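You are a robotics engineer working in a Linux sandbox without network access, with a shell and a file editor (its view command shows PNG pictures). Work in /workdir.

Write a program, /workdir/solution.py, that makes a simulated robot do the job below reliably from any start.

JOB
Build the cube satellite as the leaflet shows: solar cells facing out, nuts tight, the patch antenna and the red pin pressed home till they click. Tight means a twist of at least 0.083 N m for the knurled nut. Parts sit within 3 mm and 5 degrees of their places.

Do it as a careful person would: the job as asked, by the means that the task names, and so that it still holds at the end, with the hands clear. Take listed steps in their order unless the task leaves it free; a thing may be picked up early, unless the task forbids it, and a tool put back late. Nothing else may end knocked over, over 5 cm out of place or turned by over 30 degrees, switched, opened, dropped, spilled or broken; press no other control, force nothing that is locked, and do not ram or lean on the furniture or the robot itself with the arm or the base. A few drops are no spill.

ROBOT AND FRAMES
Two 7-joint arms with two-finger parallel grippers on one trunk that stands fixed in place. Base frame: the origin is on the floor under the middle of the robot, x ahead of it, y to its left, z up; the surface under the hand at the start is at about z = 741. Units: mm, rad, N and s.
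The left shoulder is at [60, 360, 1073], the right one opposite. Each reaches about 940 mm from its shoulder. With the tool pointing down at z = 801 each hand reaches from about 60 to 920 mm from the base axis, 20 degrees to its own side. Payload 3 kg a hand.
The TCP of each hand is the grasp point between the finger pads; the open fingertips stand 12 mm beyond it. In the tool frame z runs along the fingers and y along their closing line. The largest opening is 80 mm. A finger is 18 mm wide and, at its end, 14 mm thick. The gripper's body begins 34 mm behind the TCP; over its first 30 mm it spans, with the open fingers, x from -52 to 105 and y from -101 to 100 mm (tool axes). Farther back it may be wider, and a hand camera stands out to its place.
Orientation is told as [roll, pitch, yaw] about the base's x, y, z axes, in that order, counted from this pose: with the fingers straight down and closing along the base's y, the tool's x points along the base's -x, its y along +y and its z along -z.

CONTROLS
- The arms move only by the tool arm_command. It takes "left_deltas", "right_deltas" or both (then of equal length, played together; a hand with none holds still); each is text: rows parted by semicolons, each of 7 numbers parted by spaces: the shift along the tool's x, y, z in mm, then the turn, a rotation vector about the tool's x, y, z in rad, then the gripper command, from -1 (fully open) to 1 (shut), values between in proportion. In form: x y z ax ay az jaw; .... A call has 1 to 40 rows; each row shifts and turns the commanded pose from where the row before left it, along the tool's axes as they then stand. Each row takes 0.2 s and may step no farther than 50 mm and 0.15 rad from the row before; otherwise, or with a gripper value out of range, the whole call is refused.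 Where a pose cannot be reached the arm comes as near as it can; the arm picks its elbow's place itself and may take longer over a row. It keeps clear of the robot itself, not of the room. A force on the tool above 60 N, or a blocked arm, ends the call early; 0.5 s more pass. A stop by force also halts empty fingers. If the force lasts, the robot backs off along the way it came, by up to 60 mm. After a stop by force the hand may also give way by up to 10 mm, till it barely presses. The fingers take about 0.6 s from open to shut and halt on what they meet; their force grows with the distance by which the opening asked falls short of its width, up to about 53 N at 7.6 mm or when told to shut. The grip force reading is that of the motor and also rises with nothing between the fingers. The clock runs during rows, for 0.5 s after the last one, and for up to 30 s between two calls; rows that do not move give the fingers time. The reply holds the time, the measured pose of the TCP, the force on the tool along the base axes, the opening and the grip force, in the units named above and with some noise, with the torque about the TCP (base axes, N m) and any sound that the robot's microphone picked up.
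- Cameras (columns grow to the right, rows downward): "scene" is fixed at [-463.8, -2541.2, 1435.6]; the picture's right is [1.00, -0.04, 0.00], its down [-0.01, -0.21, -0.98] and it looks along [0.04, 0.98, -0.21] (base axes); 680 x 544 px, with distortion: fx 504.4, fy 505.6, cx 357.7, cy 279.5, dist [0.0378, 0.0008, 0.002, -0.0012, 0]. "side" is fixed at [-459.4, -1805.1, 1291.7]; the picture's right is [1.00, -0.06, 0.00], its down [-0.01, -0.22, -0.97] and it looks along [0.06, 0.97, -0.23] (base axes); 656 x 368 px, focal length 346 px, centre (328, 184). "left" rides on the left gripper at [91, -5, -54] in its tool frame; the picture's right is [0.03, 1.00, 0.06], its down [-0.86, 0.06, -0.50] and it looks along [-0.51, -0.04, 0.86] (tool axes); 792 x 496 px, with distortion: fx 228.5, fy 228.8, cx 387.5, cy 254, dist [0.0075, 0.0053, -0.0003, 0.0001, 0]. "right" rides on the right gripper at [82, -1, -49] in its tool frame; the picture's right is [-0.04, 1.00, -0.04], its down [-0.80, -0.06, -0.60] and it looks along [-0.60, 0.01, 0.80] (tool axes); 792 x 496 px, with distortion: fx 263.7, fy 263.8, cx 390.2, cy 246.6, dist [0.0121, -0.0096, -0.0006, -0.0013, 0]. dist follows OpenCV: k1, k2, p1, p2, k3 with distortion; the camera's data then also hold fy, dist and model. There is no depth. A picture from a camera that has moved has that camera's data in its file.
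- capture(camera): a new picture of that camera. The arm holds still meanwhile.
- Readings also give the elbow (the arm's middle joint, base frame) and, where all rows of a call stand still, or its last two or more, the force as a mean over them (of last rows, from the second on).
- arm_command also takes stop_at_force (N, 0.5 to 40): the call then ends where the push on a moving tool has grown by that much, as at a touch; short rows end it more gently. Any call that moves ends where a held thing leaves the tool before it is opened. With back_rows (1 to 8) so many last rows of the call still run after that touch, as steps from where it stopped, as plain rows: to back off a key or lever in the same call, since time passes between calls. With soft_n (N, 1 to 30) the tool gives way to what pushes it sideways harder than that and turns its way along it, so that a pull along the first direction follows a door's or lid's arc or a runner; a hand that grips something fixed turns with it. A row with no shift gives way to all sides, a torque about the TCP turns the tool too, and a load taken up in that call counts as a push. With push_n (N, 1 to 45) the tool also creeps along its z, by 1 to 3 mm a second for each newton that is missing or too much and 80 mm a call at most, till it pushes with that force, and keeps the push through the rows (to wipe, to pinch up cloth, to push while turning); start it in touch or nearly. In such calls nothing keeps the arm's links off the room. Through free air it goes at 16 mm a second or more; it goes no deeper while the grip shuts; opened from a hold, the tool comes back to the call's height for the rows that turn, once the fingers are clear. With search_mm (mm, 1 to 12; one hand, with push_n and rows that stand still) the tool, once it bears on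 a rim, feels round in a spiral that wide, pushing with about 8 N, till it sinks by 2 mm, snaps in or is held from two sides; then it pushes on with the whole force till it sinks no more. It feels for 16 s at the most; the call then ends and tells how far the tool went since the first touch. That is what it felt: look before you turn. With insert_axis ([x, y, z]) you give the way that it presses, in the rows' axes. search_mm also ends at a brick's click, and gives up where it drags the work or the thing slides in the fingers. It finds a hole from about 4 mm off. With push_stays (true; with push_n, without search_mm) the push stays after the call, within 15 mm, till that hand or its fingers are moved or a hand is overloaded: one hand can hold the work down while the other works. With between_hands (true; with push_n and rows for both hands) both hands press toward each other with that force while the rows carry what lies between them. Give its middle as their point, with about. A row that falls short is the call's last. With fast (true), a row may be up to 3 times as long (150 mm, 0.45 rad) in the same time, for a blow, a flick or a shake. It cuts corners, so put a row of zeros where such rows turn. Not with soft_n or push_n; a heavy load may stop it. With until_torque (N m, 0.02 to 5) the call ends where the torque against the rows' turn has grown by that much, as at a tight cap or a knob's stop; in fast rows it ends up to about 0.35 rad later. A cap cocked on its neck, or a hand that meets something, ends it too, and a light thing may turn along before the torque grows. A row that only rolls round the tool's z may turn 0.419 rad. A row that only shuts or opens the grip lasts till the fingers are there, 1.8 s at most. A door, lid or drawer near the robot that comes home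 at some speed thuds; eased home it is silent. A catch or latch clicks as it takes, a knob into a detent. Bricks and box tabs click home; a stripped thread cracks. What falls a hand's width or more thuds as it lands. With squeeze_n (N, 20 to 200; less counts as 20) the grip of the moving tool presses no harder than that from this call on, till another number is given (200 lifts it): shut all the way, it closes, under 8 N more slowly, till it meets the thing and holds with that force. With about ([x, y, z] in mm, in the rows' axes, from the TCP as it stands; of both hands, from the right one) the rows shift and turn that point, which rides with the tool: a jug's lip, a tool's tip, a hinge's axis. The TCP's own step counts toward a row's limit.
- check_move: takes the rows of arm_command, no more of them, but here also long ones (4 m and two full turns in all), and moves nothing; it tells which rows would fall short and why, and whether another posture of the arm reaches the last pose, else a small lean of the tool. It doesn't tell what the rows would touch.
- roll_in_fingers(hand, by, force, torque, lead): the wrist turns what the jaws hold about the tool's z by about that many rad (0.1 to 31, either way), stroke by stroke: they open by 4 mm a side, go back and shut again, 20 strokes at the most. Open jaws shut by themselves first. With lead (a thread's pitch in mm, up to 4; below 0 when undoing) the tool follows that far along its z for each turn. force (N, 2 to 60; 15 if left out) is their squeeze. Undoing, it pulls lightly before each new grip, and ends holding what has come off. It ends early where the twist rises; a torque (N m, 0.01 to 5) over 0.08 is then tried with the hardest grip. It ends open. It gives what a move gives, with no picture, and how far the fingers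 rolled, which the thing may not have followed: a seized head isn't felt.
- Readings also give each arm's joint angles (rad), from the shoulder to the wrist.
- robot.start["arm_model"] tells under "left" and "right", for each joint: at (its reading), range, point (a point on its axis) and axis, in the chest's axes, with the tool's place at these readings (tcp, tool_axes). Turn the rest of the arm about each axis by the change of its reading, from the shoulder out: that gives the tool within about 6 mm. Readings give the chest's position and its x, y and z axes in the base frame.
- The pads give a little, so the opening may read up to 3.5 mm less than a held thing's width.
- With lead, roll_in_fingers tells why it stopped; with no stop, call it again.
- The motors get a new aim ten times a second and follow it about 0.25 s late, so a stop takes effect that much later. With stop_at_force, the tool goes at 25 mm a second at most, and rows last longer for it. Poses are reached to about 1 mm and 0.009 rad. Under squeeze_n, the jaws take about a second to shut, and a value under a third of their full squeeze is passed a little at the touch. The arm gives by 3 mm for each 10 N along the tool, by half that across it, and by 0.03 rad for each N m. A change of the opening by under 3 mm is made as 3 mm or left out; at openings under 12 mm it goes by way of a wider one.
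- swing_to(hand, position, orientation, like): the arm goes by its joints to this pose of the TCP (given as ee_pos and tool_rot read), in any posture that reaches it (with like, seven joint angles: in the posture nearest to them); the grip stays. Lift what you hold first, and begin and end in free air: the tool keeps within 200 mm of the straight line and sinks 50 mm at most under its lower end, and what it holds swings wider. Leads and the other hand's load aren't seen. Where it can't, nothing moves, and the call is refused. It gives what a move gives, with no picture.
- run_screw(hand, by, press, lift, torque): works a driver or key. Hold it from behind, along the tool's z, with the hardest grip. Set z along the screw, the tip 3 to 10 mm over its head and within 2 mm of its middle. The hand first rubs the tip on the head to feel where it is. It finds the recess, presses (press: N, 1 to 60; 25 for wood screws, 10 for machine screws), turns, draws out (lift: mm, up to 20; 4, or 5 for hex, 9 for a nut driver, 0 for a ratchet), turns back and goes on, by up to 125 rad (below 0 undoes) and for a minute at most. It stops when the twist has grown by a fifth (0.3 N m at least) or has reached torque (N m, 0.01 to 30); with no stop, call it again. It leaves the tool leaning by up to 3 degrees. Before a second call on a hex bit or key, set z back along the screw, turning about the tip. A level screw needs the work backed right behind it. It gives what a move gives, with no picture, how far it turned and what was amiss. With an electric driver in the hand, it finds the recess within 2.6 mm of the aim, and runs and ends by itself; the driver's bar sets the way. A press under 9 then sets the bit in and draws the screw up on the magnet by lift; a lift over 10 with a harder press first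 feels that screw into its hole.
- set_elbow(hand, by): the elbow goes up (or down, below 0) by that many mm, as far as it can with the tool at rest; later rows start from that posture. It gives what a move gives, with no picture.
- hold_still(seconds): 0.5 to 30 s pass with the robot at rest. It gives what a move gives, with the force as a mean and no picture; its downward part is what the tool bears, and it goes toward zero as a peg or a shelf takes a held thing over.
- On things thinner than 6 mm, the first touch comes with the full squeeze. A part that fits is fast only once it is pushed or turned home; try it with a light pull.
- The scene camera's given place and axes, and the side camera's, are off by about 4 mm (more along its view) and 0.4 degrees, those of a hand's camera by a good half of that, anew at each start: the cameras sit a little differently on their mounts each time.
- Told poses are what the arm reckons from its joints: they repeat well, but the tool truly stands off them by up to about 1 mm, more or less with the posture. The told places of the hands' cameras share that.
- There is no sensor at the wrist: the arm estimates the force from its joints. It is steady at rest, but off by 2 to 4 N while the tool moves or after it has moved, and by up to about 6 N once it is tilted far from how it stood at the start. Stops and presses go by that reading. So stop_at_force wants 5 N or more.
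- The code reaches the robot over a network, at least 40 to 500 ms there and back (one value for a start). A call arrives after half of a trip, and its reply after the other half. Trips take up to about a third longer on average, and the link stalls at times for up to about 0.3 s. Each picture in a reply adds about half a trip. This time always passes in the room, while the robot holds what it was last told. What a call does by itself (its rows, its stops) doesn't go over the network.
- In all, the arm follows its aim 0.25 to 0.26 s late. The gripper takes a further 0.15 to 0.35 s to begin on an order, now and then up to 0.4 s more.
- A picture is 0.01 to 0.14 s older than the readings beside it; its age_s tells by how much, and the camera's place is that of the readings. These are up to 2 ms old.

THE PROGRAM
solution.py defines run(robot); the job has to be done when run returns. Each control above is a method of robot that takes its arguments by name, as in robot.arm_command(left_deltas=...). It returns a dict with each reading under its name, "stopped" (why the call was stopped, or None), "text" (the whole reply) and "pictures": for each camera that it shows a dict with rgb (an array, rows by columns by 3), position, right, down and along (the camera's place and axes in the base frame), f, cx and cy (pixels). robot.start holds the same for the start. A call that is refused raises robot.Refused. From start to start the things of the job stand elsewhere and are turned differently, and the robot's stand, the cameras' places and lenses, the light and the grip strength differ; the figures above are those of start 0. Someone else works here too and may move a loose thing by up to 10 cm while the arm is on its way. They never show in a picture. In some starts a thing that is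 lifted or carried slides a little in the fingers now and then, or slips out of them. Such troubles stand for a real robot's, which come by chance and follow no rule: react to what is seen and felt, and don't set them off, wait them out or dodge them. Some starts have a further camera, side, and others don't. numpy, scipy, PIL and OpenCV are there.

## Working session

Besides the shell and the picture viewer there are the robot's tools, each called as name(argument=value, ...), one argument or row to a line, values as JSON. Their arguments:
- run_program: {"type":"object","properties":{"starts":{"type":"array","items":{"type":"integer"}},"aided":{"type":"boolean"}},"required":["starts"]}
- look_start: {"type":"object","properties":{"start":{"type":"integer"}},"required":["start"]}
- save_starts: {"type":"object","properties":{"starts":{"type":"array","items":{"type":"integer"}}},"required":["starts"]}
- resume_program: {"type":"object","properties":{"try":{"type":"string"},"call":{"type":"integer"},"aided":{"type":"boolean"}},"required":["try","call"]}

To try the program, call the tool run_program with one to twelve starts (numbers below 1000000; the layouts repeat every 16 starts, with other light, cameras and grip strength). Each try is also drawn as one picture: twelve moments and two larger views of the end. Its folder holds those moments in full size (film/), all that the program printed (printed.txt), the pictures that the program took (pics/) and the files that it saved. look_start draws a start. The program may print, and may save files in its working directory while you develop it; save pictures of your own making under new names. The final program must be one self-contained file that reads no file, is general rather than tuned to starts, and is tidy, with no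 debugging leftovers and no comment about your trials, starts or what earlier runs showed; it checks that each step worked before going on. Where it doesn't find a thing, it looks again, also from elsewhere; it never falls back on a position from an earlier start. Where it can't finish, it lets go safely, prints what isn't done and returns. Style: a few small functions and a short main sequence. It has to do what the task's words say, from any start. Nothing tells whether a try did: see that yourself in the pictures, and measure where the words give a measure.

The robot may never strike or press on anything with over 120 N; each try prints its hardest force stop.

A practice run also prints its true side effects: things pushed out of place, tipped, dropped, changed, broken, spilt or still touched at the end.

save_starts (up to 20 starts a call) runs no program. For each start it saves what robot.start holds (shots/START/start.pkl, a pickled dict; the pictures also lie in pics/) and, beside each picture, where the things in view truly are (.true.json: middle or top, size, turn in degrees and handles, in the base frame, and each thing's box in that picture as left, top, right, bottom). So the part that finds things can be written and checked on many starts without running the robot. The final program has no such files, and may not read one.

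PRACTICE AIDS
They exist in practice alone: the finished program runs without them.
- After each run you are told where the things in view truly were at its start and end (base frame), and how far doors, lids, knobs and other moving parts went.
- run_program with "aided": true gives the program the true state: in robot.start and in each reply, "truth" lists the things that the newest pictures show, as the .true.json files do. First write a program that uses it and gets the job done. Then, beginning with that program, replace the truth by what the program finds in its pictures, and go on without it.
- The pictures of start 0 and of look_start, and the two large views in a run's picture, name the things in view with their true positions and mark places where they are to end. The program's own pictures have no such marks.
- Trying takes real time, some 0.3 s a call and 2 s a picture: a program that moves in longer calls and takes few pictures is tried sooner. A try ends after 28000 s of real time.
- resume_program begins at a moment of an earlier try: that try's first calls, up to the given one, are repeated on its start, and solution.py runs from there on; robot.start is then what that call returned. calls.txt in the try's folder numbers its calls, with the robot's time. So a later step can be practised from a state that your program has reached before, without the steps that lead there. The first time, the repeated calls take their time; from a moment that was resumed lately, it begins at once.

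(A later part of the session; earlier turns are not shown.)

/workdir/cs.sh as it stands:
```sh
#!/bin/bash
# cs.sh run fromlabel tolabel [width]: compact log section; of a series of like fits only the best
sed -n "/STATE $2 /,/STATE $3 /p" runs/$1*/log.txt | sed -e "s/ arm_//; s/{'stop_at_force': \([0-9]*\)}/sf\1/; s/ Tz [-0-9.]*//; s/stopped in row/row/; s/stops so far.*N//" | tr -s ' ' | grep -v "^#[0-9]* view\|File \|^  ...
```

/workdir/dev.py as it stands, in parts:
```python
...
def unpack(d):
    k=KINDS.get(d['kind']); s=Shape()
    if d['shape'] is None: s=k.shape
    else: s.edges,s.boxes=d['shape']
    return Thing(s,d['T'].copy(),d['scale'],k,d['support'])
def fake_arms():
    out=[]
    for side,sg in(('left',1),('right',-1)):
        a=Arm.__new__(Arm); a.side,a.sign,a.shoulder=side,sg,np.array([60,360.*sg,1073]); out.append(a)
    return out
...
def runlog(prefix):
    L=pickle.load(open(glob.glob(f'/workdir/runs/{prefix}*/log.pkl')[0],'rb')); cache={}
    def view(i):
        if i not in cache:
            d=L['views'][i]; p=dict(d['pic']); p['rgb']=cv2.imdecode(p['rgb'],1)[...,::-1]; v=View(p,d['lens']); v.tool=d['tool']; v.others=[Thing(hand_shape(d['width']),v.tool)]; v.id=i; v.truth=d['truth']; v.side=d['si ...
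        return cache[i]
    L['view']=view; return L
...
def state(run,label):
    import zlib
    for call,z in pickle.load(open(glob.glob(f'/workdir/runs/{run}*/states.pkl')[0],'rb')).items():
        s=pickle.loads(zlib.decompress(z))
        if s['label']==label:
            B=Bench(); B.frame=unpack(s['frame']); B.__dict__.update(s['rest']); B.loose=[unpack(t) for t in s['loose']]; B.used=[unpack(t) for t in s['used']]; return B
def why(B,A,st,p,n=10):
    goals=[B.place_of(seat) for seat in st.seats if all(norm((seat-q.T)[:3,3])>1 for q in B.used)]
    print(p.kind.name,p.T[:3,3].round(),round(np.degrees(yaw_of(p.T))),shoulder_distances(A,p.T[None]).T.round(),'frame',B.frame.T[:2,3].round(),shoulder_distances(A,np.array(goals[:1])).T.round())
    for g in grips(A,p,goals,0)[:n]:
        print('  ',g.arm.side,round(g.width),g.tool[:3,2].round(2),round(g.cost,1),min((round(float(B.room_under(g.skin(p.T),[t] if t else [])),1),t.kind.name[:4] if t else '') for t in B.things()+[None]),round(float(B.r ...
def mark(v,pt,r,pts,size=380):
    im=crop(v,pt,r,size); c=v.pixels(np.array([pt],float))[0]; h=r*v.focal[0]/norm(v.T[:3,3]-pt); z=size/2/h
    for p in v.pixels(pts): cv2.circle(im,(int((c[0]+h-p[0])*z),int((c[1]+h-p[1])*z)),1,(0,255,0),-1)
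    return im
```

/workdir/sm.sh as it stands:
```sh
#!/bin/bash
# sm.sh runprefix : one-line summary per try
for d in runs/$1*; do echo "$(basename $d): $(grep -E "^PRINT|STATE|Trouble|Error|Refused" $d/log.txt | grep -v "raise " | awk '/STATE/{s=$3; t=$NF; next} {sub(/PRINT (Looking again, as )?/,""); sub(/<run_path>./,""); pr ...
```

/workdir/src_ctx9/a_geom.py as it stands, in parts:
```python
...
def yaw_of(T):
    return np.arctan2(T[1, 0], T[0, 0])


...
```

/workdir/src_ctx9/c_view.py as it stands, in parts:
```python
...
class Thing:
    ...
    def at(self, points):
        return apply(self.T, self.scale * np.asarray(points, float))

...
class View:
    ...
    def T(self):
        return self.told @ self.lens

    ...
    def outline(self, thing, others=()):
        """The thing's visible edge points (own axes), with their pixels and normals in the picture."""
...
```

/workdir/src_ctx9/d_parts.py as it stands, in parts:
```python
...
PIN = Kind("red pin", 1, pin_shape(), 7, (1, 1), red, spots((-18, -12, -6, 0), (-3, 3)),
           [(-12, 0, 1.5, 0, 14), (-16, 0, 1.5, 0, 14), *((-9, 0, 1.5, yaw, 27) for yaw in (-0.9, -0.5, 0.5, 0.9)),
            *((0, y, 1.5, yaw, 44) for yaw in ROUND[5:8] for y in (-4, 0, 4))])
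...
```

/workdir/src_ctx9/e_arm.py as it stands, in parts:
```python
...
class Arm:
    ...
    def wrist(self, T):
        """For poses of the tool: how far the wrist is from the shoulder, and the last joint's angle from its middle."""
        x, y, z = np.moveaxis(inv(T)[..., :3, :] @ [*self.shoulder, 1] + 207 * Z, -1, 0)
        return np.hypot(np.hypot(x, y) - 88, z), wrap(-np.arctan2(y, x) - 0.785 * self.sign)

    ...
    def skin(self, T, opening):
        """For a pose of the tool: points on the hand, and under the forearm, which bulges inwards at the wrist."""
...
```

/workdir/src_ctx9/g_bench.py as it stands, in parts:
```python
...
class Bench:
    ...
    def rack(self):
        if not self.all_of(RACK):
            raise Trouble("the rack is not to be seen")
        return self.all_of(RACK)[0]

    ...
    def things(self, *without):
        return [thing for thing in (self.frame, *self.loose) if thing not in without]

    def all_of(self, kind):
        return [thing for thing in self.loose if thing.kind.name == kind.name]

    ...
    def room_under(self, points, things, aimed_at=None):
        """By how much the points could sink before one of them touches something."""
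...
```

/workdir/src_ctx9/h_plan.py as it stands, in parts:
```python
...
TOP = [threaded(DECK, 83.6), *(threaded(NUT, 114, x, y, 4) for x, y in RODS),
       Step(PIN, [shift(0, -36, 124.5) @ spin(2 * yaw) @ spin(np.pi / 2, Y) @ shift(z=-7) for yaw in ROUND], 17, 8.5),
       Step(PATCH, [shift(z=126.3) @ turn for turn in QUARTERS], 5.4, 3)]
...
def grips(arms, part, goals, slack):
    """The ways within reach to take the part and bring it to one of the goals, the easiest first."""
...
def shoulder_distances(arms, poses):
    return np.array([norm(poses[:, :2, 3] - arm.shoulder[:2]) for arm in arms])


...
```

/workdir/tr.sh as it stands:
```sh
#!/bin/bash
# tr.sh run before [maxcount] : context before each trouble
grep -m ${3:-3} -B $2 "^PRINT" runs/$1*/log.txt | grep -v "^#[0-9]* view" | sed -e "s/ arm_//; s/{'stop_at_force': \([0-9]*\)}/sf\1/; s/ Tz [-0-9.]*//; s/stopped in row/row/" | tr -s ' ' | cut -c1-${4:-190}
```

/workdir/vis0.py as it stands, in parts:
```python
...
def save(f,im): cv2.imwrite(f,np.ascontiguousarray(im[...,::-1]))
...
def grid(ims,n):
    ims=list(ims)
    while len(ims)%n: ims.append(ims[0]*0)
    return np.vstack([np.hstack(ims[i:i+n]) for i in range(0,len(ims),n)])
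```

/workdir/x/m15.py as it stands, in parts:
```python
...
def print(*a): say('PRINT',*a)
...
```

```bash
cd /workdir && export OMP_NUM_THREADS=1 && cat runs/037_start58/printed.txt | head; sed -n 1,62p runs/037_start58/log.txt | grep -v "^#[0-9]* [lr] " | cut -c1-160; cat > e2.py <<'E'
from dev import *
L=runlog('037_start58')
for i in range(len(L['views'])):
    tr=L['views'][i]['truth'] or []
    for t in tr:
        if 'pin' in t['name'] and i%6==0: print(i,t['name'],t['centre'],t['yaw'],t['tilt'],t['foot_top_z'])
for lab in('survey','arranged','upset','step15'):
    B=state('037_start58',lab); p=B.all_of(PIN)[0]; print(lab,p.T[:3,3],np.degrees(yaw_of(p.T)),B.frame.T[:3,3],B.rack.T[:3,3])
A=fake_arms()
why(B,A,TOP[-2],p)
E
python3 e2.py
```

```text
STOPPED the troubles do not end
#0 view 0 left
#0 view 1 right
#3 view 2 left
#5 view 3 left
#8 view 4 right
#10 view 5 right
#12 view 6 right
#14 view 7 right
#16 view 8 right
#18 view 9 right
#20 view 10 right
   fit 0 calibrate frame [6, 7, 8, 9, 10] sup 0.64 at [717.04  71.1  730.83] -100.8 moved [-0.56 -3.48  2.81] [-0.   -0.    0.26]
#24 view 11 left
#26 view 12 left
#28 view 13 left
#30 view 14 left
#32 view 15 left
   fit 1 calibrate frame [11, 12, 13, 14, 15] sup 0.81 at [717.16  71.33 734.11] -100.9 moved [-0.8  -3.4   6.09] [-0.   -0.    0.13]
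   fit 2 calibrate frame [6, 7, 8, 9, 10] sup 0.64 at [717.07  71.07 732.47] -100.8 moved [0.03 0.04 0.  ] [-0.   -0.   -0.04]
   fit 3 calibrate frame [11, 12, 13, 14, 15] sup 0.81 at [717.13  71.37 732.47] -100.9 moved [-0.03 -0.03  0.  ] [-0.   -0.   -0.02]
PRINT Trouble: a red pin is not to be seen
#34 view 16 left
#36 view 17 left
#39 view 18 right
#41 view 19 right
PRINT Trouble: a red pin is not to be seen
#44 view 20 left
#46 view 21 left
#49 view 22 right
#51 view 23 right
table 732.4658079774931 size 128.83731825153302 [array([ 2.27, -1.43, -4.18]), array([ 0.59, -0.82,  1.98])] [('rack', 70), ('ante', 58), ('radi', 64), ('batt',
=== STATE survey call 51 t 161.4 167.6 real 223
54 safety pin [906.0, -132.0, 740.0] 65.0 90 [733.0, 747.0]
survey [ 902.276 -132.922  732.462] 69.705811136077 [717.027  71.676 732.167] [ 752.387 -111.995  732.442]
arranged [ 902.276 -132.922  732.462] 69.705811136077 [659.305  49.436 732.405] [ 728.692 -133.661  732.678]
upset [ 904.505 -130.85   732.363] 65.47277851255733 [659.21   49.522 731.985] [ 727.13  -134.338  732.555]
step15 [ 904.505 -130.85   732.363] 65.47277851255733 [659.014  48.292 733.174] [ 751.992 -112.741  732.599]
red pin [ 905. -131.  732.] 65 [[977. 875.]] frame [659.  48.] [[641. 698.]]
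```

View /workdir/runs/037_start58/film.png

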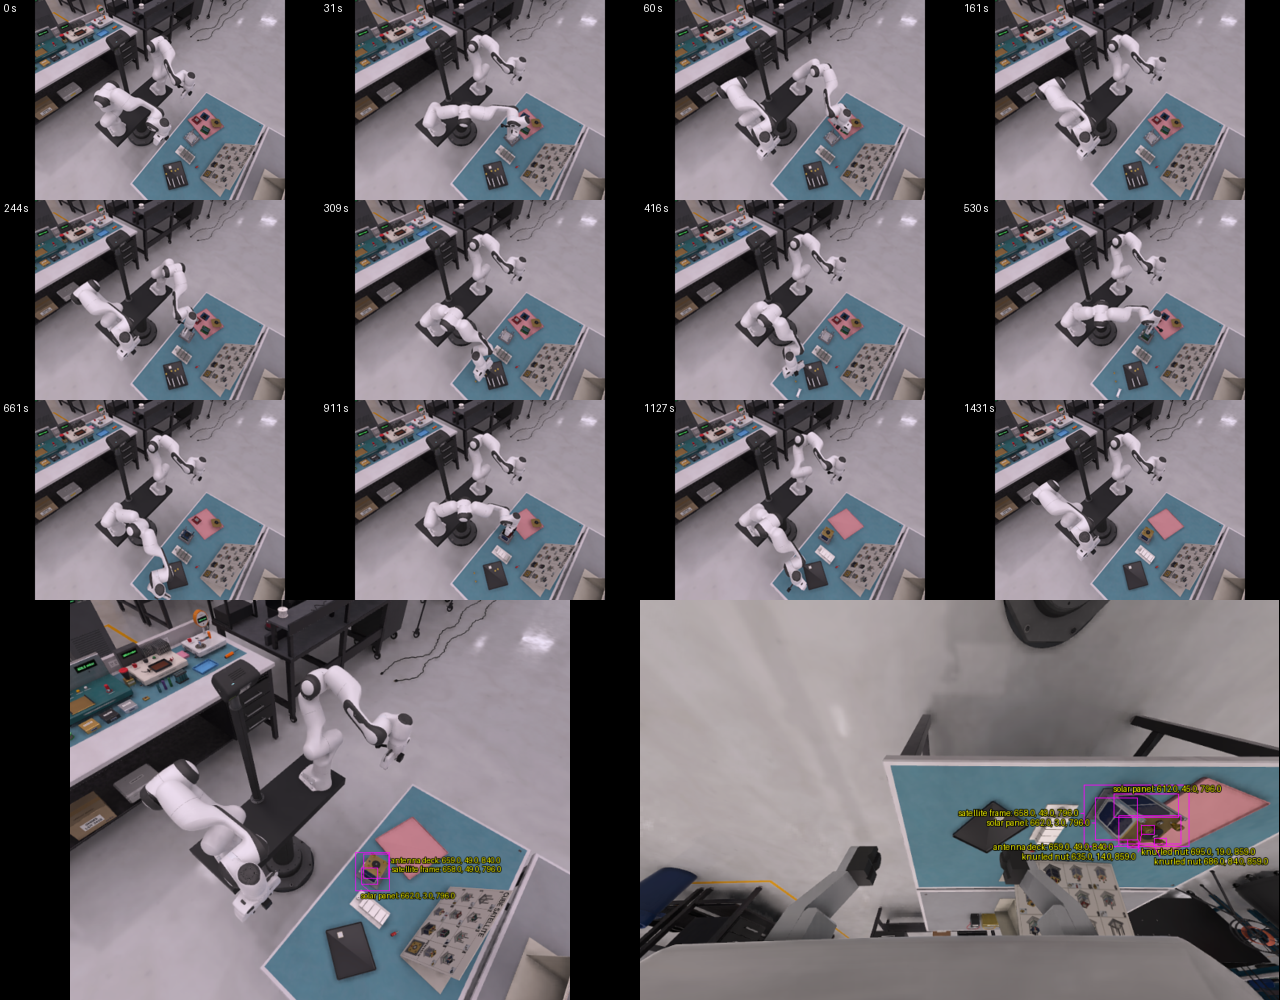

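```bash
cd /workdir && export OMP_NUM_THREADS=1 && grep -n -i "pin\|^==\|^start" truth_all.txt | cut -c1-140 | head -40; ls runs | grep -E "start(10|26|42|58)$"; cat > e2.py <<'E'
from dev import *
import glob
A=fake_arms()
for d in sorted(glob.glob('runs/03[0-7]*')+glob.glob('runs/029*')):
    try: B=state(d[5:],'survey')
    except Exception as e: continue
    if not B or not B.all_of(PIN): continue
    p=B.all_of(PIN)[0]; n=int(d.split('start')[1]); print(d[5:],n%16,p.T[:3,3].round(),round(np.degrees(yaw_of(p.T))),shoulder_distances(A,p.T[None]).T.round(),len(grips(A,p,[p.T],0)))
E
python3 e2.py
```

```text
1:== start 0 [525.4, 157.9, 1056.8] [0.0, 0.0, 0.0] [510.5, -234.4, 1000.1] [0.0, 0.002, 0.0] [0.1, -0.0, 1073.1] [('scene', (544, 680, 3), 
18:== start 1 [486.9, 353.1, 1009.0] [0.0, 0.0, 0.0] [659.4, -164.7, 1106.7] [0.0, 0.0, 0.0] [-0.1, 0.0, 1073.0] [('scene', (544, 680, 3), 3
35:== start 2 [533.6, 263.2, 1094.2] [0.0, 0.0, 0.001] [609.8, -200.3, 1026.2] [0.002, 0.002, -0.004] [-0.1, -0.1, 1073.1] [('scene', (544, 
52:== start 3 [559.8, 277.2, 1028.0] [0.0, -0.002, 0.0] [496.6, -228.5, 1026.0] [0.0, 0.002, 0.002] [0.2, 0.1, 1073.1] [('scene', (544, 680,
69:== start 4 [444.9, 256.3, 987.0] [0.0, 0.0, -0.002] [403.4, -601.4, 1033.9] [0.0, 0.0, 0.0] [0.1, -0.1, 1073.0] [('scene', (544, 680, 3),
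86:== start 5 [542.2, 262.4, 1102.2] [0.0, 0.0, 0.0] [587.7, -140.9, 1009.1] [0.0, 0.0, 0.0] [-0.0, -0.0, 1073.1] [('scene', (544, 680, 3), 
103:== start 6 [623.8, 212.6, 1060.0] [0.002, 0.0, 0.002] [617.7, -254.1, 1067.3] [0.0, 0.0, 0.0] [-0.1, 0.1, 1073.0] [('scene', (544, 680, 
120:== start 7 [589.4, 279.4, 1065.0] [-0.002, 0.002, 0.001] [512.6, -275.5, 1013.2] [0.0, 0.0, 0.0] [0.0, 0.1, 1073.0] [('scene', (544, 680
137:== start 8 [561.7, 319.5, 1000.7] [0.0, 0.0, 0.0] [523.7, -136.3, 1084.6] [-0.001, 0.0, 0.0] [0.0, -0.1, 1072.9] [('scene', (544, 680, 3
154:== start 9 [550.0, 277.5, 1014.4] [0.0, -0.002, 0.002] [499.2, -235.2, 1054.5] [0.0, 0.0, 0.0] [0.0, 0.1, 1072.9] [('scene', (544, 680, 
171:== start 10 [581.1, 291.6, 992.0] [0.0, 0.002, 0.002] [624.3, -147.8, 1079.5] [0.0, 0.0, 0.0] [-0.0, -0.0, 1073.0] [('scene', (544, 680,
188:== start 11 [475.1, 199.1, 1001.4] [0.0, 0.0, 0.0] [543.2, -243.0, 1044.3] [0.0, 0.0, 0.0] [0.1, 0.2, 1073.0] [('scene', (544, 680, 3), 
205:== start 12 [527.2, 319.6, 997.7] [0.0, 0.0, 0.0] [647.5, -186.8, 1063.9] [0.0, 0.002, -0.002] [-0.2, 0.2, 1073.2] [('scene', (544, 680,
222:== start 13 [468.1, 257.6, 1006.8] [0.0, -0.004, 0.0] [570.8, -230.8, 983.6] [0.0, 0.0, -0.002] [-0.0, 0.2, 1072.9] [('scene', (544, 680
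239:== start 14 [544.5, 172.3, 1011.7] [0.0, 0.0, 0.0] [497.5, -167.9, 1008.3] [0.0, 0.0, -0.002] [0.1, -0.1, 1073.0] [('scene', (544, 680, 
256:== start 15 [508.4, 113.3, 1039.9] [0.0, 0.0, -0.001] [403.5, -328.1, 1021.7] [0.0, 0.002, 0.0] [-0.1, -0.1, 1073.0] [('scene', (544, 68
029_start42
037_start58
029_start37 5 [ 660. -148.  750.] 123 [[786. 636.]] 420
029_start38 6 [851. -29. 750.] -87 [[882. 858.]] 58
029_start39 7 [ 857. -377.  739.] -85 [[1086.  797.]] 111
029_start40 8 [649.  35. 740.] -25 [[673. 709.]] 489
029_start41 9 [812.   6. 735.] -57 [[831. 836.]] 133
029_start42 10 [ 904. -129.  732.] 66 [[975. 875.]] 9
029_start43 11 [844. 146. 750.] -2 [[813. 933.]] 77
029_start44 12 [658. -52. 737.] 4 [[727. 673.]] 463
029_start45 13 [862.  72. 733.] -138 [[853. 911.]] 38
029_start46 14 [672. -34. 748.] 101 [[728. 694.]] 490
029_start47 15 [707.  14. 745.] -64 [[734. 748.]] 451
029_start48 0 [ 847. -278.  742.] -30 [[1014.  792.]] 140
030_start49 1 [760. 199. 749.] 156 [[718. 896.]] 272
030_start50 2 [692. 136. 735.] -17 [[671. 804.]] 389
030_start51 3 [630. -38. 748.] 141 [[695. 654.]] 535
030_start52 4 [650. -80. 732.] -173 [[736. 653.]] 450
034_start53 5 [ 659. -148.  750.] 123 [[786. 636.]] 423
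034_start54 6 [851. -28. 749.] -85 [[881. 858.]] 63
034_start55 7 [ 858. -376.  739.] -84 [[1086.  798.]] 111
034_start56 8 [650.  35. 740.] -26 [[674. 710.]] 493
035_start45 13 [863.  73. 733.] -135 [[853. 912.]] 39
035_start54 6 [850. -28. 749.] -86 [[881. 857.]] 64
035_start55 7 [ 857. -376.  739.] -85 [[1085.  798.]] 111
037_start55 7 [ 858. -376.  739.] -86 [[1085.  798.]] 111
037_start57 9 [813.   6. 736.] -58 [[832. 837.]] 131
037_start58 10 [ 902. -133.  732.] 70 [[976. 872.]] 13
037_start59 11 [845. 146. 750.] -2 [[813. 933.]] 75
```

```bash
cd /workdir && export OMP_NUM_THREADS=1 && cat > e2.py <<'E'
from dev import *
A=fake_arms()
for run,lab in(('037_start58','survey'),('037_start58','step15'),('029_start42','survey')):
    B=state(run,lab); p=B.all_of(PIN)[0]; print(lab,p.T[:3,3],np.degrees(yaw_of(p.T)),B.frame.T[:3,3],B.rack.T[:3,3])
    for g in grips(A,p,[p.T],0):
        print('  ',g.arm.side,round(g.width),g.tool[:3,2].round(2),round(g.cost,1),g.arm.wrist(p.T@g.tool),min((round(float(B.room_under(g.skin(p.T),[t] if t else [])),1),t.kind.name[:4] if t else '') for t in B.things()+[None]))
E
python3 e2.py; ./sm.sh 029_start42; ./tr.sh 029_start42 12 2
```

```text
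survey [ 902.276 -132.922  732.462] 69.705811136077 [717.027  71.676 732.167] [ 752.387 -111.995  732.442]
   right 44 [ 0.15 -0.57 -0.81] 11.4 (np.float64(711.3931210944133), np.float64(-1.7792267400019917)) (-76.0, 'rack')
   right 44 [ 0.15 -0.57 -0.81] 11.4 (np.float64(711.3931210944133), np.float64(1.3623659135878023)) (-119.5, 'rack')
   right 27 [ 0.37 -0.46 -0.81] 11.5 (np.float64(705.8934818210322), np.float64(0.6805848148028755)) (-119.5, 'rack')
   right 27 [ 0.37 -0.46 -0.81] 12.3 (np.float64(705.8934818210321), np.float64(-2.4610078387869176)) (-76.0, 'rack')
   right 44 [ 0.18 -0.68 -0.71] 13.3 (np.float64(707.7890018144359), np.float64(1.501341271157214)) (-116.7, 'rack')
   right 44 [ 0.18 -0.68 -0.71] 13.3 (np.float64(707.789001814436), np.float64(-1.64025138243258)) (-81.4, 'rack')
   right 44 [ 0.18 -0.68 -0.71] 13.5 (np.float64(704.7712919996831), np.float64(-1.6347202484907024)) (-87.0, 'rack')
   right 44 [ 0.18 -0.68 -0.71] 13.5 (np.float64(704.7712919996832), np.float64(1.5068724050990916)) (-136.5, 'rack')
   right 27 [ 0.44 -0.55 -0.71] 13.8 (np.float64(701.0275185495553), np.float64(0.6463367021092283)) (-136.5, 'rack')
   right 44 [ 0.18 -0.68 -0.71] 13.9 (np.float64(710.8142665770001), np.float64(-1.6457498978292566)) (-81.4, 'rack')
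   right 44 [ 0.18 -0.68 -0.71] 13.9 (np.float64(710.8142665770002), np.float64(1.4958427557605365)) (-122.4, 'rack')
   right 27 [ 0.62 -0.34 -0.71] 14.1 (np.float64(705.1955582797425), np.float64(-0.09430115306767295)) (-79.9, 'rack')
   right 27 [ 0.44 -0.55 -0.71] 14.8 (np.float64(701.0275185495552), np.float64(-2.495255951480564)) (-87.0, 'rack')
step15 [ 904.505 -130.85   732.363] 65.47277851255733 [659.014  48.292 733.174] [ 751.992 -112.741  732.599]
   right 27 [ 0.37 -0.46 -0.81] 11.7 (np.float64(707.8853658566245), np.float64(0.809332493483387)) (-46.2, 'rack')
   right 27 [ 0.37 -0.46 -0.81] 11.8 (np.float64(707.8853658566243), np.float64(-2.3322601601064057)) (-2.6, 'rack')
   right 44 [ 0.18 -0.68 -0.71] 13.6 (np.float64(711.8874175136599), np.float64(-1.5240113651943985)) (-27.0, 'rack')
   right 44 [ 0.18 -0.68 -0.71] 13.6 (np.float64(711.8874175136599), np.float64(1.617581288395396)) (-63.1, 'rack')
   right 44 [ 0.18 -0.68 -0.71] 13.8 (np.float64(709.0620358706187), np.float64(-1.5185533444434296)) (-34.2, 'rack')
   right 44 [ 0.18 -0.68 -0.71] 13.8 (np.float64(709.0620358706188), np.float64(1.623039309146364)) (-63.1, 'rack')
   right 27 [ 0.44 -0.55 -0.71] 13.9 (np.float64(703.0632495112857), np.float64(0.8173701655236121)) (-63.1, 'rack')
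   right 27 [ 0.44 -0.55 -0.71] 14.0 (np.float64(703.0632495112856), np.float64(-2.324222488066181)) (-13.6, 'rack')
   right 27 [ 0.62 -0.34 -0.71] 14.1 (np.float64(705.5214604594735), np.float64(0.01945979530628561)) (-38.9, '')
survey [ 903.736 -129.032  732.14 ] 65.52889907168239 [717.24   72.132 732.191] [ 753.128 -112.015  732.215]
   right 27 [ 0.37 -0.46 -0.81] 11.6 (np.float64(707.6883232637774), np.float64(0.8114717861939753)) (-119.7, 'rack')
   right 27 [ 0.37 -0.46 -0.81] 11.8 (np.float64(707.6883232637773), np.float64(-2.330120867395818)) (-76.1, 'rack')
   right 44 [ 0.18 -0.68 -0.71] 13.6 (np.float64(711.7361065364178), np.float64(1.619763238052908)) (-122.5, 'rack')
   right 44 [ 0.18 -0.68 -0.71] 13.6 (np.float64(711.7361065364179), np.float64(-1.521829415536886)) (-81.5, 'rack')
   right 44 [ 0.18 -0.68 -0.71] 13.8 (np.float64(708.9125087279576), np.float64(-1.5163654257260202)) (-87.2, 'rack')
   right 44 [ 0.18 -0.68 -0.71] 13.8 (np.float64(708.9125087279576), np.float64(1.6252272278637747)) (-136.7, 'rack')
   right 27 [ 0.44 -0.55 -0.71] 13.9 (np.float64(702.8802805771039), np.float64(0.8202231780193454)) (-136.7, 'rack')
   right 27 [ 0.44 -0.55 -0.71] 14.0 (np.float64(702.8802805771039), np.float64(-2.3213694755704477)) (-87.2, 'rack')
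   right 27 [ 0.62 -0.34 -0.71] 14.1 (np.float64(705.3063467138381), np.float64(0.021096847786533424)) (-108.4, 'rack')
029_start42: [survey] the frame is not where it was expected; [step3] the arm did not get to its goal; [step3] Trouble: the arm did not get to its goal; real 959
 fit 10 follow frame [19] sup 0.10 at [649.79 60.02 732.19] -86.0 moved [-0.03 -0.21 -0. ] [ 0. -0. -0.03]
 fit 11 follow frame [19] sup 0.16 at [657.38 59.5 732.22] -86.4 moved [1.02 7.33 0.03] [-0. 0. -0.41]
 fit 12 follow frame [19] sup 0.19 at [666.58 69.71 732.2 ] -104.3 moved [-13.9 13.27 0.01] [-0. -0. 1.67]
 fit 13 follow frame [19] sup 0.20 at [666.92 67.03 732.2 ] -100.4 moved [-10.12 15.27 0.01] [-0. -0. 0.62]
 fit 14 follow frame [19] sup 0.19 at [669. 73.62 732.21] -93.4 moved [-15.52 17.48 0.02] [-0. -0. 2.54]
 fit 15 follow frame [19] sup 0.21 at [672.17 70.27 732.22] -89.2 moved [-10.65 22. 0.02] [-0. -0. 1.78]
 fit 16 follow frame [19] sup 0.20 at [672.32 67.58 732.21] -85.5 moved [-5.99 22.8 0.02] [-0. -0. 0.42]
 fit 17 follow frame [19] sup 0.18 at [672.08 62.95 732.21] -80.2 moved [ 0.55 22.27 0.02] [-0. 0. 0.8]
 fit 18 follow frame [19] sup 0.19 at [665.19 61.69 732.2 ] -75.9 moved [ 2.04 15.15 0.01] [-0. -0. 0.07]
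 fit 19 follow frame [19] sup 0.16 at [665.67 58.16 732.21] -71.7 moved [ 6.85 14.22 0.01] [-0. 0. -0.69]
 fit 20 follow frame [19] sup 0.17 at [663.08 55.01 732.2 ] -67.1 moved [9.88 9.91 0.01] [-0. 0. -1.15]
PRINT Looking again, as the frame is not where it was expected
--
#130 r [ 833.8 -349.9 803.8] F [-0.1 1. 0.4] w 35.7 0.0 
 fit 97 follow spacer bar [38] sup 0.90 at [ 834.2 -349.47 735.98] 58.1 moved [ 0.22 -0.81 0.02] [ 0. -0. 0.37]
 fit 98 follow spacer bar [38] sup 0.89 at [ 834.2 -349.47 735.98] 58.1 moved [ 0.22 -0.81 0.02] [ 0. -0. 0.38]
#132 r [ 833.9 -349.8 782.7] F [-1.8 1.5 0.7] w 13.9 0.0 
#133 r sf10 [ 833.8 -349.1 757.9] F [-0.5 0.7 1. ] w 13.9 0.1 
#134 r {'squeeze_n': 200} [ 833.9 -349.1 758. ] F [-0.5 0.5 1.3] w 5.2 39.8 
#135 r [691.1 -1.2 914.8] F [-0.5 0.3 0.5] w 5.2 39.9 right hand out of reach, approached as far as the arm can: row 20 (row 20: joint 1 at its end (1 is at the shoulder); short by 13.0 mm a
#136 r [691.2 -1.2 914.9] F [-0.5 0.6 0.2] w 5.2 40.4 right hand out of reach, approached as far as the arm can: row 1 (row 1: joint 1 at its end (1 is at the shoulder); short by 22.0 mm and
#137 r [690.6 -0.1 915. ] F [-1.1 1.1 0.2] w 5.2 39.9 right hand out of reach, approached as far as the arm can: row 1 (row 1: joint 1 at its end (1 is at the shoulder); short by 22.0 mm and
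#138 r [690.3 0.9 914.3] F [-0.8 -0.3 -0.6] w 5.2 40.5 right hand out of reach, approached as far as the arm can: row 1 (row 1: joint 1 at its end (1 is at the shoulder); short by 22.0 mm an
#139 r [689.8 0.9 914.1] F [-0.6 0.4 0. ] w 5.2 40.1 right hand out of reach, approached as far as the arm can: row 1 (row 1: joint 1 at its end (1 is at the shoulder); short by 22.0 mm and 
PRINT Looking again, as the arm did not get to its goal
```

```bash
cd /workdir && export OMP_NUM_THREADS=1 && cat u3.py ed.py mk.py && ./cs.sh 037_start57 step1 step4 170 | head -90
```

```text
from dev import *
import time
A=fake_arms()
def outl(im,t,c):
    cs=cells(t.at(t.shape.corners)); cv2.polylines(im,[cv2.convexHull(np.int32(cs).T[:,::-1].copy())],True,c)
def d(g): return '--' if g is None else '%s%.0f'%(g.arm.side[0],g.cost)
def play(B):
    t0=time.time(); row=[]; ok=True
    im=np.zeros(B.mat.shape+(3,),np.uint8); im[B.mat]=(0,0,90); im[B.ground>0]=(70,70,70)
    for t in B.things(): outl(im,t,(255,255,0))
    try:
        plan=best_arrangement(B,A); row+=['%.0fs'%(time.time()-t0),str(shoulder_distances(A,plan[0][None]).T[0].round())]; home=B.rack.T
        for g in rearranging(B,A,*plan):
            g.part.T=g.goal; outl(im,g.part,(255,0,255)); row+=['>'+g.part.kind.name[:3],d(g)]
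        outl(im,B.frame,(0,255,0)); outl(im,B.rack,(255,0,0)); row+=['|']
        for st in STACK+WALLS+TOP:
            if st.kind is PANEL: B.single_out_panel()
            for g in tidying(B,A) if st.kind is DECK else []: g.part.T=g.goal; outl(im,g.part,(255,128,0)); row+=['<'+g.part.kind.name[:3],d(g)]
            g=grip_for(B,A,st)
            if not g:
                g=regrip(B,A,st); p=g.part; p.T=g.goal; outl(im,p,(0,255,255)); row+=['>',d(g)]; g=grip_for(B,A,st)
            if g.cost>3.5: row+=[st.kind.name[:2]+':'+d(g)]
            B.build_in(g.part,B.seat_at(g.goal))
    except Trouble as e: row+=['TROUBLE',str(e)]; ok=False
    return ok,' '.join(row)+' %.0fs'%(time.time()-t0),im[::-1,::-1][20:-20,110:-110]
if __name__=='__main__':
    ims=[]
    for n in [int(a) for a in sys.argv[1:]] or [0]+STARTS:
        ok,row,im=play(cached_bench(n)); print(n,row,flush=True); ims.append(im)
    save('v/t.png',grid(ims,4))
def sub(f,a,b,n=1):
    f=f if '/' in f else [x for x in __import__('glob').glob('/workdir/src/'+f+'*')][0]
    s=open(f).read(); assert s.count(a)>=1,(f,a); assert n!=1 or s.count(a)==1,('multi',f,a); open(f,'w').write(s.replace(a,b))
def cut(f,a,b,new=''):
    f=f if '/' in f else [x for x in __import__('glob').glob('/workdir/src/'+f+'*')][0]
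    s=open(f).read(); i=s.index(a); j=s.index(b,i+1) if b else len(s); open(f,'w').write(s[:i]+new+s[j:])
import glob,sys,pickle,base64,zlib
# usage: mk.py [x/main.py [rundir label]...]   (no args: clean final program)
s=''.join(open(f).read() for f in sorted(glob.glob('/workdir/src/*.py')))
if len(sys.argv)>1:
    st=[]
    for run,label in zip(sys.argv[2::2],sys.argv[3::2]):
        for call,z in pickle.load(open(glob.glob(f'/workdir/runs/{run}*/states.pkl')[0],'rb')).items():
            if pickle.loads(zlib.decompress(z))['label']==label: st.append((call,base64.b64encode(z).decode())); print(run,label,'call',call)
    s+='\n\nSTATE=%r\n'%(st,)+open('/workdir/x/log.py').read()+open(sys.argv[1]).read()
open('/workdir/solution.py','w').write(s)
=== STATE step1 call 199 t 541.1 566.8 real 626
#200 r [ 850.2 -315.9 805. ] F [-0.3 -0.8 0.7] w 79.7 0.1 q1.2,0.3 
 fit 106 follow spacer bar [49] sup 0.80 at [ 851.42 -319.48 739.46] 109.9 moved [-0.61 -0.27 -0.04] [ 0. -0. 0.48]
#202 r [ 850.9 -316.5 786.9] F [ 0.5 -0.7 2.4] w 79.7 0.1 q1.3,0.3 
#203 r sf10 [ 850.4 -316.4 762.1] F [-0.1 -0.9 1.8] w 79.7 0.0 q1.3,0.3 
#204 r {'squeeze_n': 200} [ 850.4 -316.4 762.2] F [-0.3 -0.7 1.9] w 68.5 41.0 q1.3,0.3 
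#205 r [593.4 -63.6 904.9] F [-0.7 -0.3 0.6] w 67.9 38.2 q0.5,0.7 
 fit 107 firm spacer bar [50] sup 0.22 at [595.07 -64.72 882.55] 177.6 moved [1.49 0.92 0.2 ] [-0.07 0.06 0.47]
 fit 109 follow frame [50] sup 0.73 at [629.73 -60.91 735.4 ] 177.1 moved [ 0.44 -0.14 -0.14] [0. 0. 0.07]
#207 l [738.6 143.8 983.4] F [-0.9 -1.9 0.8] w 80.0 0.0 q0.9,-0.4 
#209 l [ 420. 479.8 1080.2] F [ 0.1 -1.5 1.2] w 80.0 0.1 q-0.6,-0.6 
 fit 110 watch frame [51] sup 0.63 at [629.73 -60.91 735.4 ] 177.1 moved [0. 0. 0.] [ 0. 0. -0.]
 fit 111 firm spacer bar [50, 51] sup 0.36 at [595.52 -64.34 882.5 ] 177.5 moved [1.06 0.52 0.15] [-0.06 0.04 0.38]
 fit 114 best_slid spacer bar [50, 51] sup 0.37 at [597.79 -64.35 882.6 ] 177.2 moved [ 0.37 0.42 -0.01] [-0.4 1.2 0.08]
#210 r [594.7 -62.3 892.5] F [0. 0.4 1.4] w 67.9 37.9 q0.5,0.7 
#211 r sf12 [595.3 -62.2 885.4] F [-0.5 -0.2 0.8] w 66.7 33.1 q0.6,0.7 row 1 (right hand): FORCE
#212 r [595.2 -62.2 904.7] F [-0.5 -0.6 0.5] w 66.7 33.4 q0.5,0.7 
 fit 124 firm spacer bar [52] sup 0.14 at [594.96 -63.37 882.16] 176.9 moved [2.24 0.43 0.35] [-0.01 0.08 0.02]
 fit 126 follow frame [52] sup 0.72 at [629.77 -61.05 735.29] 177.1 moved [-0.05 0.14 -0.12] [0. 0. 0.05]
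#214 l [737. 142.4 984.3] F [-0.3 -2.2 -0.4] w 80.0 0.1 q0.9,-0.4 
#216 l [ 420.2 479.6 1079.8] F [ 0. -1.9 0.9] w 80.0 0.1 q-0.6,-0.6 
 fit 127 watch frame [53] sup 0.58 at [629.77 -61.05 735.29] 177.1 moved [ 0. -0. 0.] [ 0. 0. -0.]
 fit 128 firm spacer bar [52, 53] sup 0.22 at [594.22 -63.23 882.36] 176.9 moved [2.98 0.32 0.55] [ 0.01 0.1 -0.02]
 fit 130 best_slid spacer bar [52, 53] sup 0.48 at [597.25 -63.07 884.51] 177.0 moved [-0.04 0.01 2.7 ] [0.19 0.5 0.02]
#217 r [595.2 -62.3 889.8] F [-0.2 -0.2 -0.1] w 66.7 33.8 q0.6,0.7 
#218 r sf12 [595.9 -62.7 881.6] F [ 0.9 -0.2 0.8] w 58.6 0.1 q0.6,0.7 row 1 (right hand): FORCE
#219 r [594.9 -63.5 902.7] F [ 0. -0.8 2.1] w 0.0 30.8 q0.5,0.7 
PRINT Trouble: a thing slipped from the fingers
#220 r [595.1 -63.1 999.9] F [ 0.6 -0.2 2.5] w 0.0 30.9 q0.4,0.8 
#221 r [ 421.4 -479.9 1080.2] F [ 1.4 -1.3 0.3] w 0.0 31.0 q-0.6,0.5 
#222 l [702.4 372.5 989.6] F [ 0.3 -0.3 0.3] w 80.0 0.0 q0.6,-0.6 
#224 l [ 697.7 90.6 1009.5] F [-1.4 -0.9 -0.4] w 80.0 0.1 q0.8,-0.4 
#226 l [ 419.6 480. 1079.9] F [-1.1 0.1 1.7] w 80.0 0.0 q-0.7,-0.7 
#227 r [ 725. -335. 997.1] F [ 0.6 -2. 0.3] w 0.0 31.2 q0.8,0.7 
#229 r [ 706.4 -61.8 1018.1] F [-0.2 -0.3 1.1] w 0.0 30.6 q1.0,0.7 
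#231 r [ 864. -361.7 806.7] F [ 0. -0.2 0.7] w 36.0 0.1 q1.2,0.6 
 fit 142 follow spacer bar [58] sup 0.90 at [ 864.16 -361. 739.6 ] 90.9 moved [-0.22 -0.02 -0.06] [ 0. -0. -0.77]
#233 r [ 864.2 -360.7 787.4] F [0.7 0.3 1.7] w 14.0 0.1 q1.2,0.6 
#234 r sf10 [ 863.9 -361.1 762.7] F [ 0.1 -0.8 2.6] w 14.0 0.1 q1.3,0.6 
#235 r {'squeeze_n': 200} [ 864. -361.2 762.8] F [ 0. -0.8 2.5] w 5.0 40.7 q1.3,0.6 
#236 r [596.5 -64.7 905.7] F [-0.2 0.3 1.2] w 5.0 41.2 q0.8,1.1 
 fit 143 firm spacer bar [59] sup 0.61 at [596.46 -65.37 882.18] 176.7 moved [-0.19 0.79 -0.26] [-0.01 -0.04 -0.18]
 fit 145 follow frame [59] sup 0.59 at [629.92 -60.73 735.24] 177.1 moved [ 0.02 -0.61 0.04] [0. 0. 0.15]
 fit 147 best_slid spacer bar [59] sup 0.64 at [596.4 -64.49 881.65] 176.8 moved [-0.09 -0.08 -0.79] [ 0.1 -0.21 -0.02]
#238 r [597.2 -62.7 892.5] F [ 1.4 -1.6 1. ] w 5.0 40.7 q0.8,1.1 
#239 r sf12 [596.7 -62.7 834. ] F [-0.4 -0.6 1.3] w 5.0 41.3 q0.9,1.0 
#240 r [596.7 -62.7 834.1] F [-0.5 -0.5 1.5] w 14.2 0.1 q0.9,1.0 
#241 r [597. -62.4 884.8] F [-0.1 -1.1 0.3] w 14.2 0.1 q0.8,1.1 
#242 r [597.1 -62.5 884.7] F [-0.1 -1.1 0.4] w 79.7 0.0 q0.8,1.1 
 fit 158 looks_seated spacer bar [60] sup 0.40 at [591.68 -63.39 757.06] 177.2 moved [ 5.48 0.64 -1.48] [-0.06 0.74 0.06]
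 true satellite frame [630.0, -60.0, 799.0] 177.0 0 [735.0, 862.0]
 true spacer bar [631.0, -56.0, 784.0] 141.0 103 [775.0, 793.0]
 true spacer bar [596.0, -62.0, 794.0] 177.0 2 [779.0, 810.0]
 true spacer bar [605.0, -280.0, 740.0] -1.0 90 [735.0, 745.0]
 true spacer bar [663.0, -62.0, 773.0] 177.0 0 [759.0, 787.0]
=== STATE step2 call 243 t 629.2 690.2 real 765
#244 r [ 597.1 -62.5 1000.3] F [ 1.3 -1.7 1.1] w 79.7 0.1 q0.7,1.3 
#245 r [ 421.1 -480.1 1079.6] F [ 0.5 -1.2 0.8] w 79.7 0.1 q0.9,2.3 
#246 r swin {'position': [420.0, -480.0, 1080.0], 'orientation': [0.0, -2.220446049250313e-16, 0.0], 'like': [-0.738, 0.073, 0.0, 2.192, 0.0, 0.876, -0.738]} [ 420.4 -480
#247 l [686.5 375.7 801.8] F [ 0.8 -1.6 1. ] w 65.0 0.1 q0.7,-0.6 
 fit 160 follow computer board [61] sup 0.85 at [687.77 375.23 739.41] -57.7 moved [-0.09 0.68 -0.22] [-0. -0. -0.01]
#249 l [688.1 374.4 781.3] F [-0.3 -0.1 0.4] w 43.0 0.0 q0.8,-0.5 
#250 l sf10 [688.9 374.7 756.7] F [-0.5 -2.7 1.1] w 43.0 0.2 q0.8,-0.5 
#251 l {'squeeze_n': 200} [688.9 374.6 756.6] F [-0.4 -2.5 0.9] w 35.0 41.2 q0.8,-0.5 
#252 l [628.8 -62.3 897.6] F [ 0.5 -0.7 0.6] w 35.0 40.4 q0.7,-0.2 
 fit 161 firm computer board [62] sup 0.78 at [628.96 -62.01 880.11] 177.0 moved [-0.17 0.37 0.26] [-0.01 0.04 0.04]
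 fit 163 follow frame [62] sup 0.55 at [629.52 -59.82 735.34] 177.0 moved [ 0.45 -0.89 0.1 ] [-0. 0. -0.15]
 fit 174 best_slid computer board [62] sup 0.78 at [628.97 -61.93 880.19] 177.0 moved [-0.17 0.29 0.33] [-0.03 0.14 0.09]
#254 l [629.5 -60.4 886.9] F [-1.6 -2.1 0.4] w 35.0 40.8 q0.7,-0.2 
#255 l sf12 [629.5 -59.7 830.7] F [ 0.8 -0.2 1.1] w 35.0 40.7 q0.8,-0.1 
#256 l [629.5 -59.8 830.9] F [ 0.9 -0.2 1.9] w 43.0 0.1 q0.8,-0.1 
#257 l [629.3 -59.9 881.2] F [-0.7 -1. 2.5] w 43.0 0.1 q0.7,-0.2 
#258 l [629.4 -59.8 881.2] F [-1. -1.4 2.6] w 80.0 0.1 q0.7,-0.2 
 fit 185 looks_seated computer board [63] sup 0.50 at [629.08 -60.36 787.63] 176.3 moved [0.41 0.56 1.34] [-0.04 0.23 -0.63]
 true satellite frame [630.0, -60.0, 799.0] 177.0 0 [735.0, 862.0]
 true battery board [630.0, -60.0, 772.0] 177.0 0 [757.0, 786.0]
 true computer board [628.0, -60.0, 805.0] 177.0 4 [786.0, 823.0]
 true radio board [692.0, 229.0, 747.0] -86.0 0 [739.0, 755.0]
=== STATE step3 call 259 t 730.7 701.4 real 801
#260 l [ 629.6 -60.8 1000.1] F [-0.3 -0.9 0.4] w 80.0 0.0 q0.6,-0.2 
#261 l [ 420.4 479.8 1080.8] F [ 0.5 -2.2 1.1] w 80.0 0.0 q-0.6,-0.5 
#262 r [ 614.3 -277.8 796.3] F [ 2.2 -3.9 0.5] w 79.7 0.0 q0.9,0.2 
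 fit 187 follow spacer bar [64] sup 0.65 at [ 604.89 -278.58 735.65] -1.0 moved [-0.72 0.12 0.01] [-0. -0. 0.09]
#264 r [ 614.8 -278.4 776.6] F [ 2. -4.3 -0.5] w 79.7 0.1 q1.0,0.2 
#265 r sf10 [ 614.7 -278.6 752. ] F [ 2.4 -3.7 -0.8] w 79.7 0.1 q1.0,0.2 
#266 r {'squeeze_n': 200} [ 614.8 -278.7 752.1] F [ 2.5 -3.6 -0.7] w 68.0 40.8 q1.0,0.2 
#267 r [650.6 -61. 906.2] F [-0.7 3. 3.1] w 68.0 40.9 q0.5,-0.2 
 fit 188 firm spacer bar [65] sup 0.75 at [667.12 -61.77 895.67] 79.0 moved [-0.27 -0.23 -0. ] [ 0.28 -0.02 0.35]
 fit 190 follow frame [65] sup 0.40 at [630.64 -60.03 736.31] 176.8 moved [-1.13 0.15 0.96] [ 0. -0. -0.14]
 fit 201 best_slid spacer bar [65] sup 0.78 at [667.78 -61.77 895.75] 121.1 moved [-0.2 -0.2 -0.66] [-0.08 -0.18 0.33]
```

```bash
cd /workdir && export OMP_NUM_THREADS=1 && for d in runs/029* runs/03*; do awk -v d=$d '/follow spacer bar/{s=1} /squeeze_n.: 200/{if(s){ if(match($0,/ w [0-9.]+/)){w=substr($0,RSTART+3,RLENGTH-3)+0; if(w>60){on=1; n=0; out=d" w="w}}}; s=0} on&&/firm spacer/{match($0,/sup [0-9.]+/); out=out" "substr($0,RSTART,RLENGTH)} on&&/stop_at_force.: 12/{n++} on&&/STATE|PRINT/{print out" attempts "n; on=0}' $d/log.txt; done; cat > e2.py <<'E'
from dev import *
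L=runlog('037_start57'); ims=[]
for i in(106,107,111,114,130):
    f=L['fits'][i]; v=L['view'](f['views'][-1]); t=unpack(f['thing']); 
    ims.append(mark(v,t.at([0,0,14]),50,t.at(v.outline(t)[0]),400))
save('v/t.png',grid(ims,3))
E
python3 e2.py
```

```text
runs/029_start39 w=65.1 sup 0.51 sup 0.42 attempts 1
runs/029_start40 w=69 sup 0.72 sup 0.72 attempts 1
runs/029_start41 w=68.3 sup 0.71 attempts 1
runs/029_start43 w=69.8 sup 0.81 attempts 1
runs/029_start44 w=69 attempts 2
runs/029_start45 w=67.2 sup 0.80 attempts 1
runs/029_start47 w=67.5 sup 0.57 sup 0.57 attempts 1
runs/029_start47 w=67.5 sup 0.65 sup 0.65 attempts 1
runs/029_start48 w=68 attempts 2
runs/029_start48 w=67.5 sup 0.76 attempts 1
runs/030_start49 w=67.8 sup 0.77 attempts 1
runs/034_start55 w=65.5 sup 0.73 attempts 1
runs/035_start45 w=67.2 sup 0.63 sup 0.55 attempts 1
runs/037_start55 w=65 attempts 0
runs/037_start55 w=64.7 sup 0.68 attempts 1
runs/037_start57 w=68.4 attempts 0
runs/037_start57 w=68.5 sup 0.22 sup 0.36 sup 0.14 sup 0.22 attempts 2
runs/037_start57 w=68 sup 0.75 attempts 1
runs/037_start58 w=68.5 attempts 0
runs/037_start58 w=68.2 sup 0.74 sup 0.69 sup 0.58 attempts 2
runs/037_start59 w=69.3 attempts 0
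runs/037_start59 w=68.7 sup 0.57 sup 0.62 attempts 1
```

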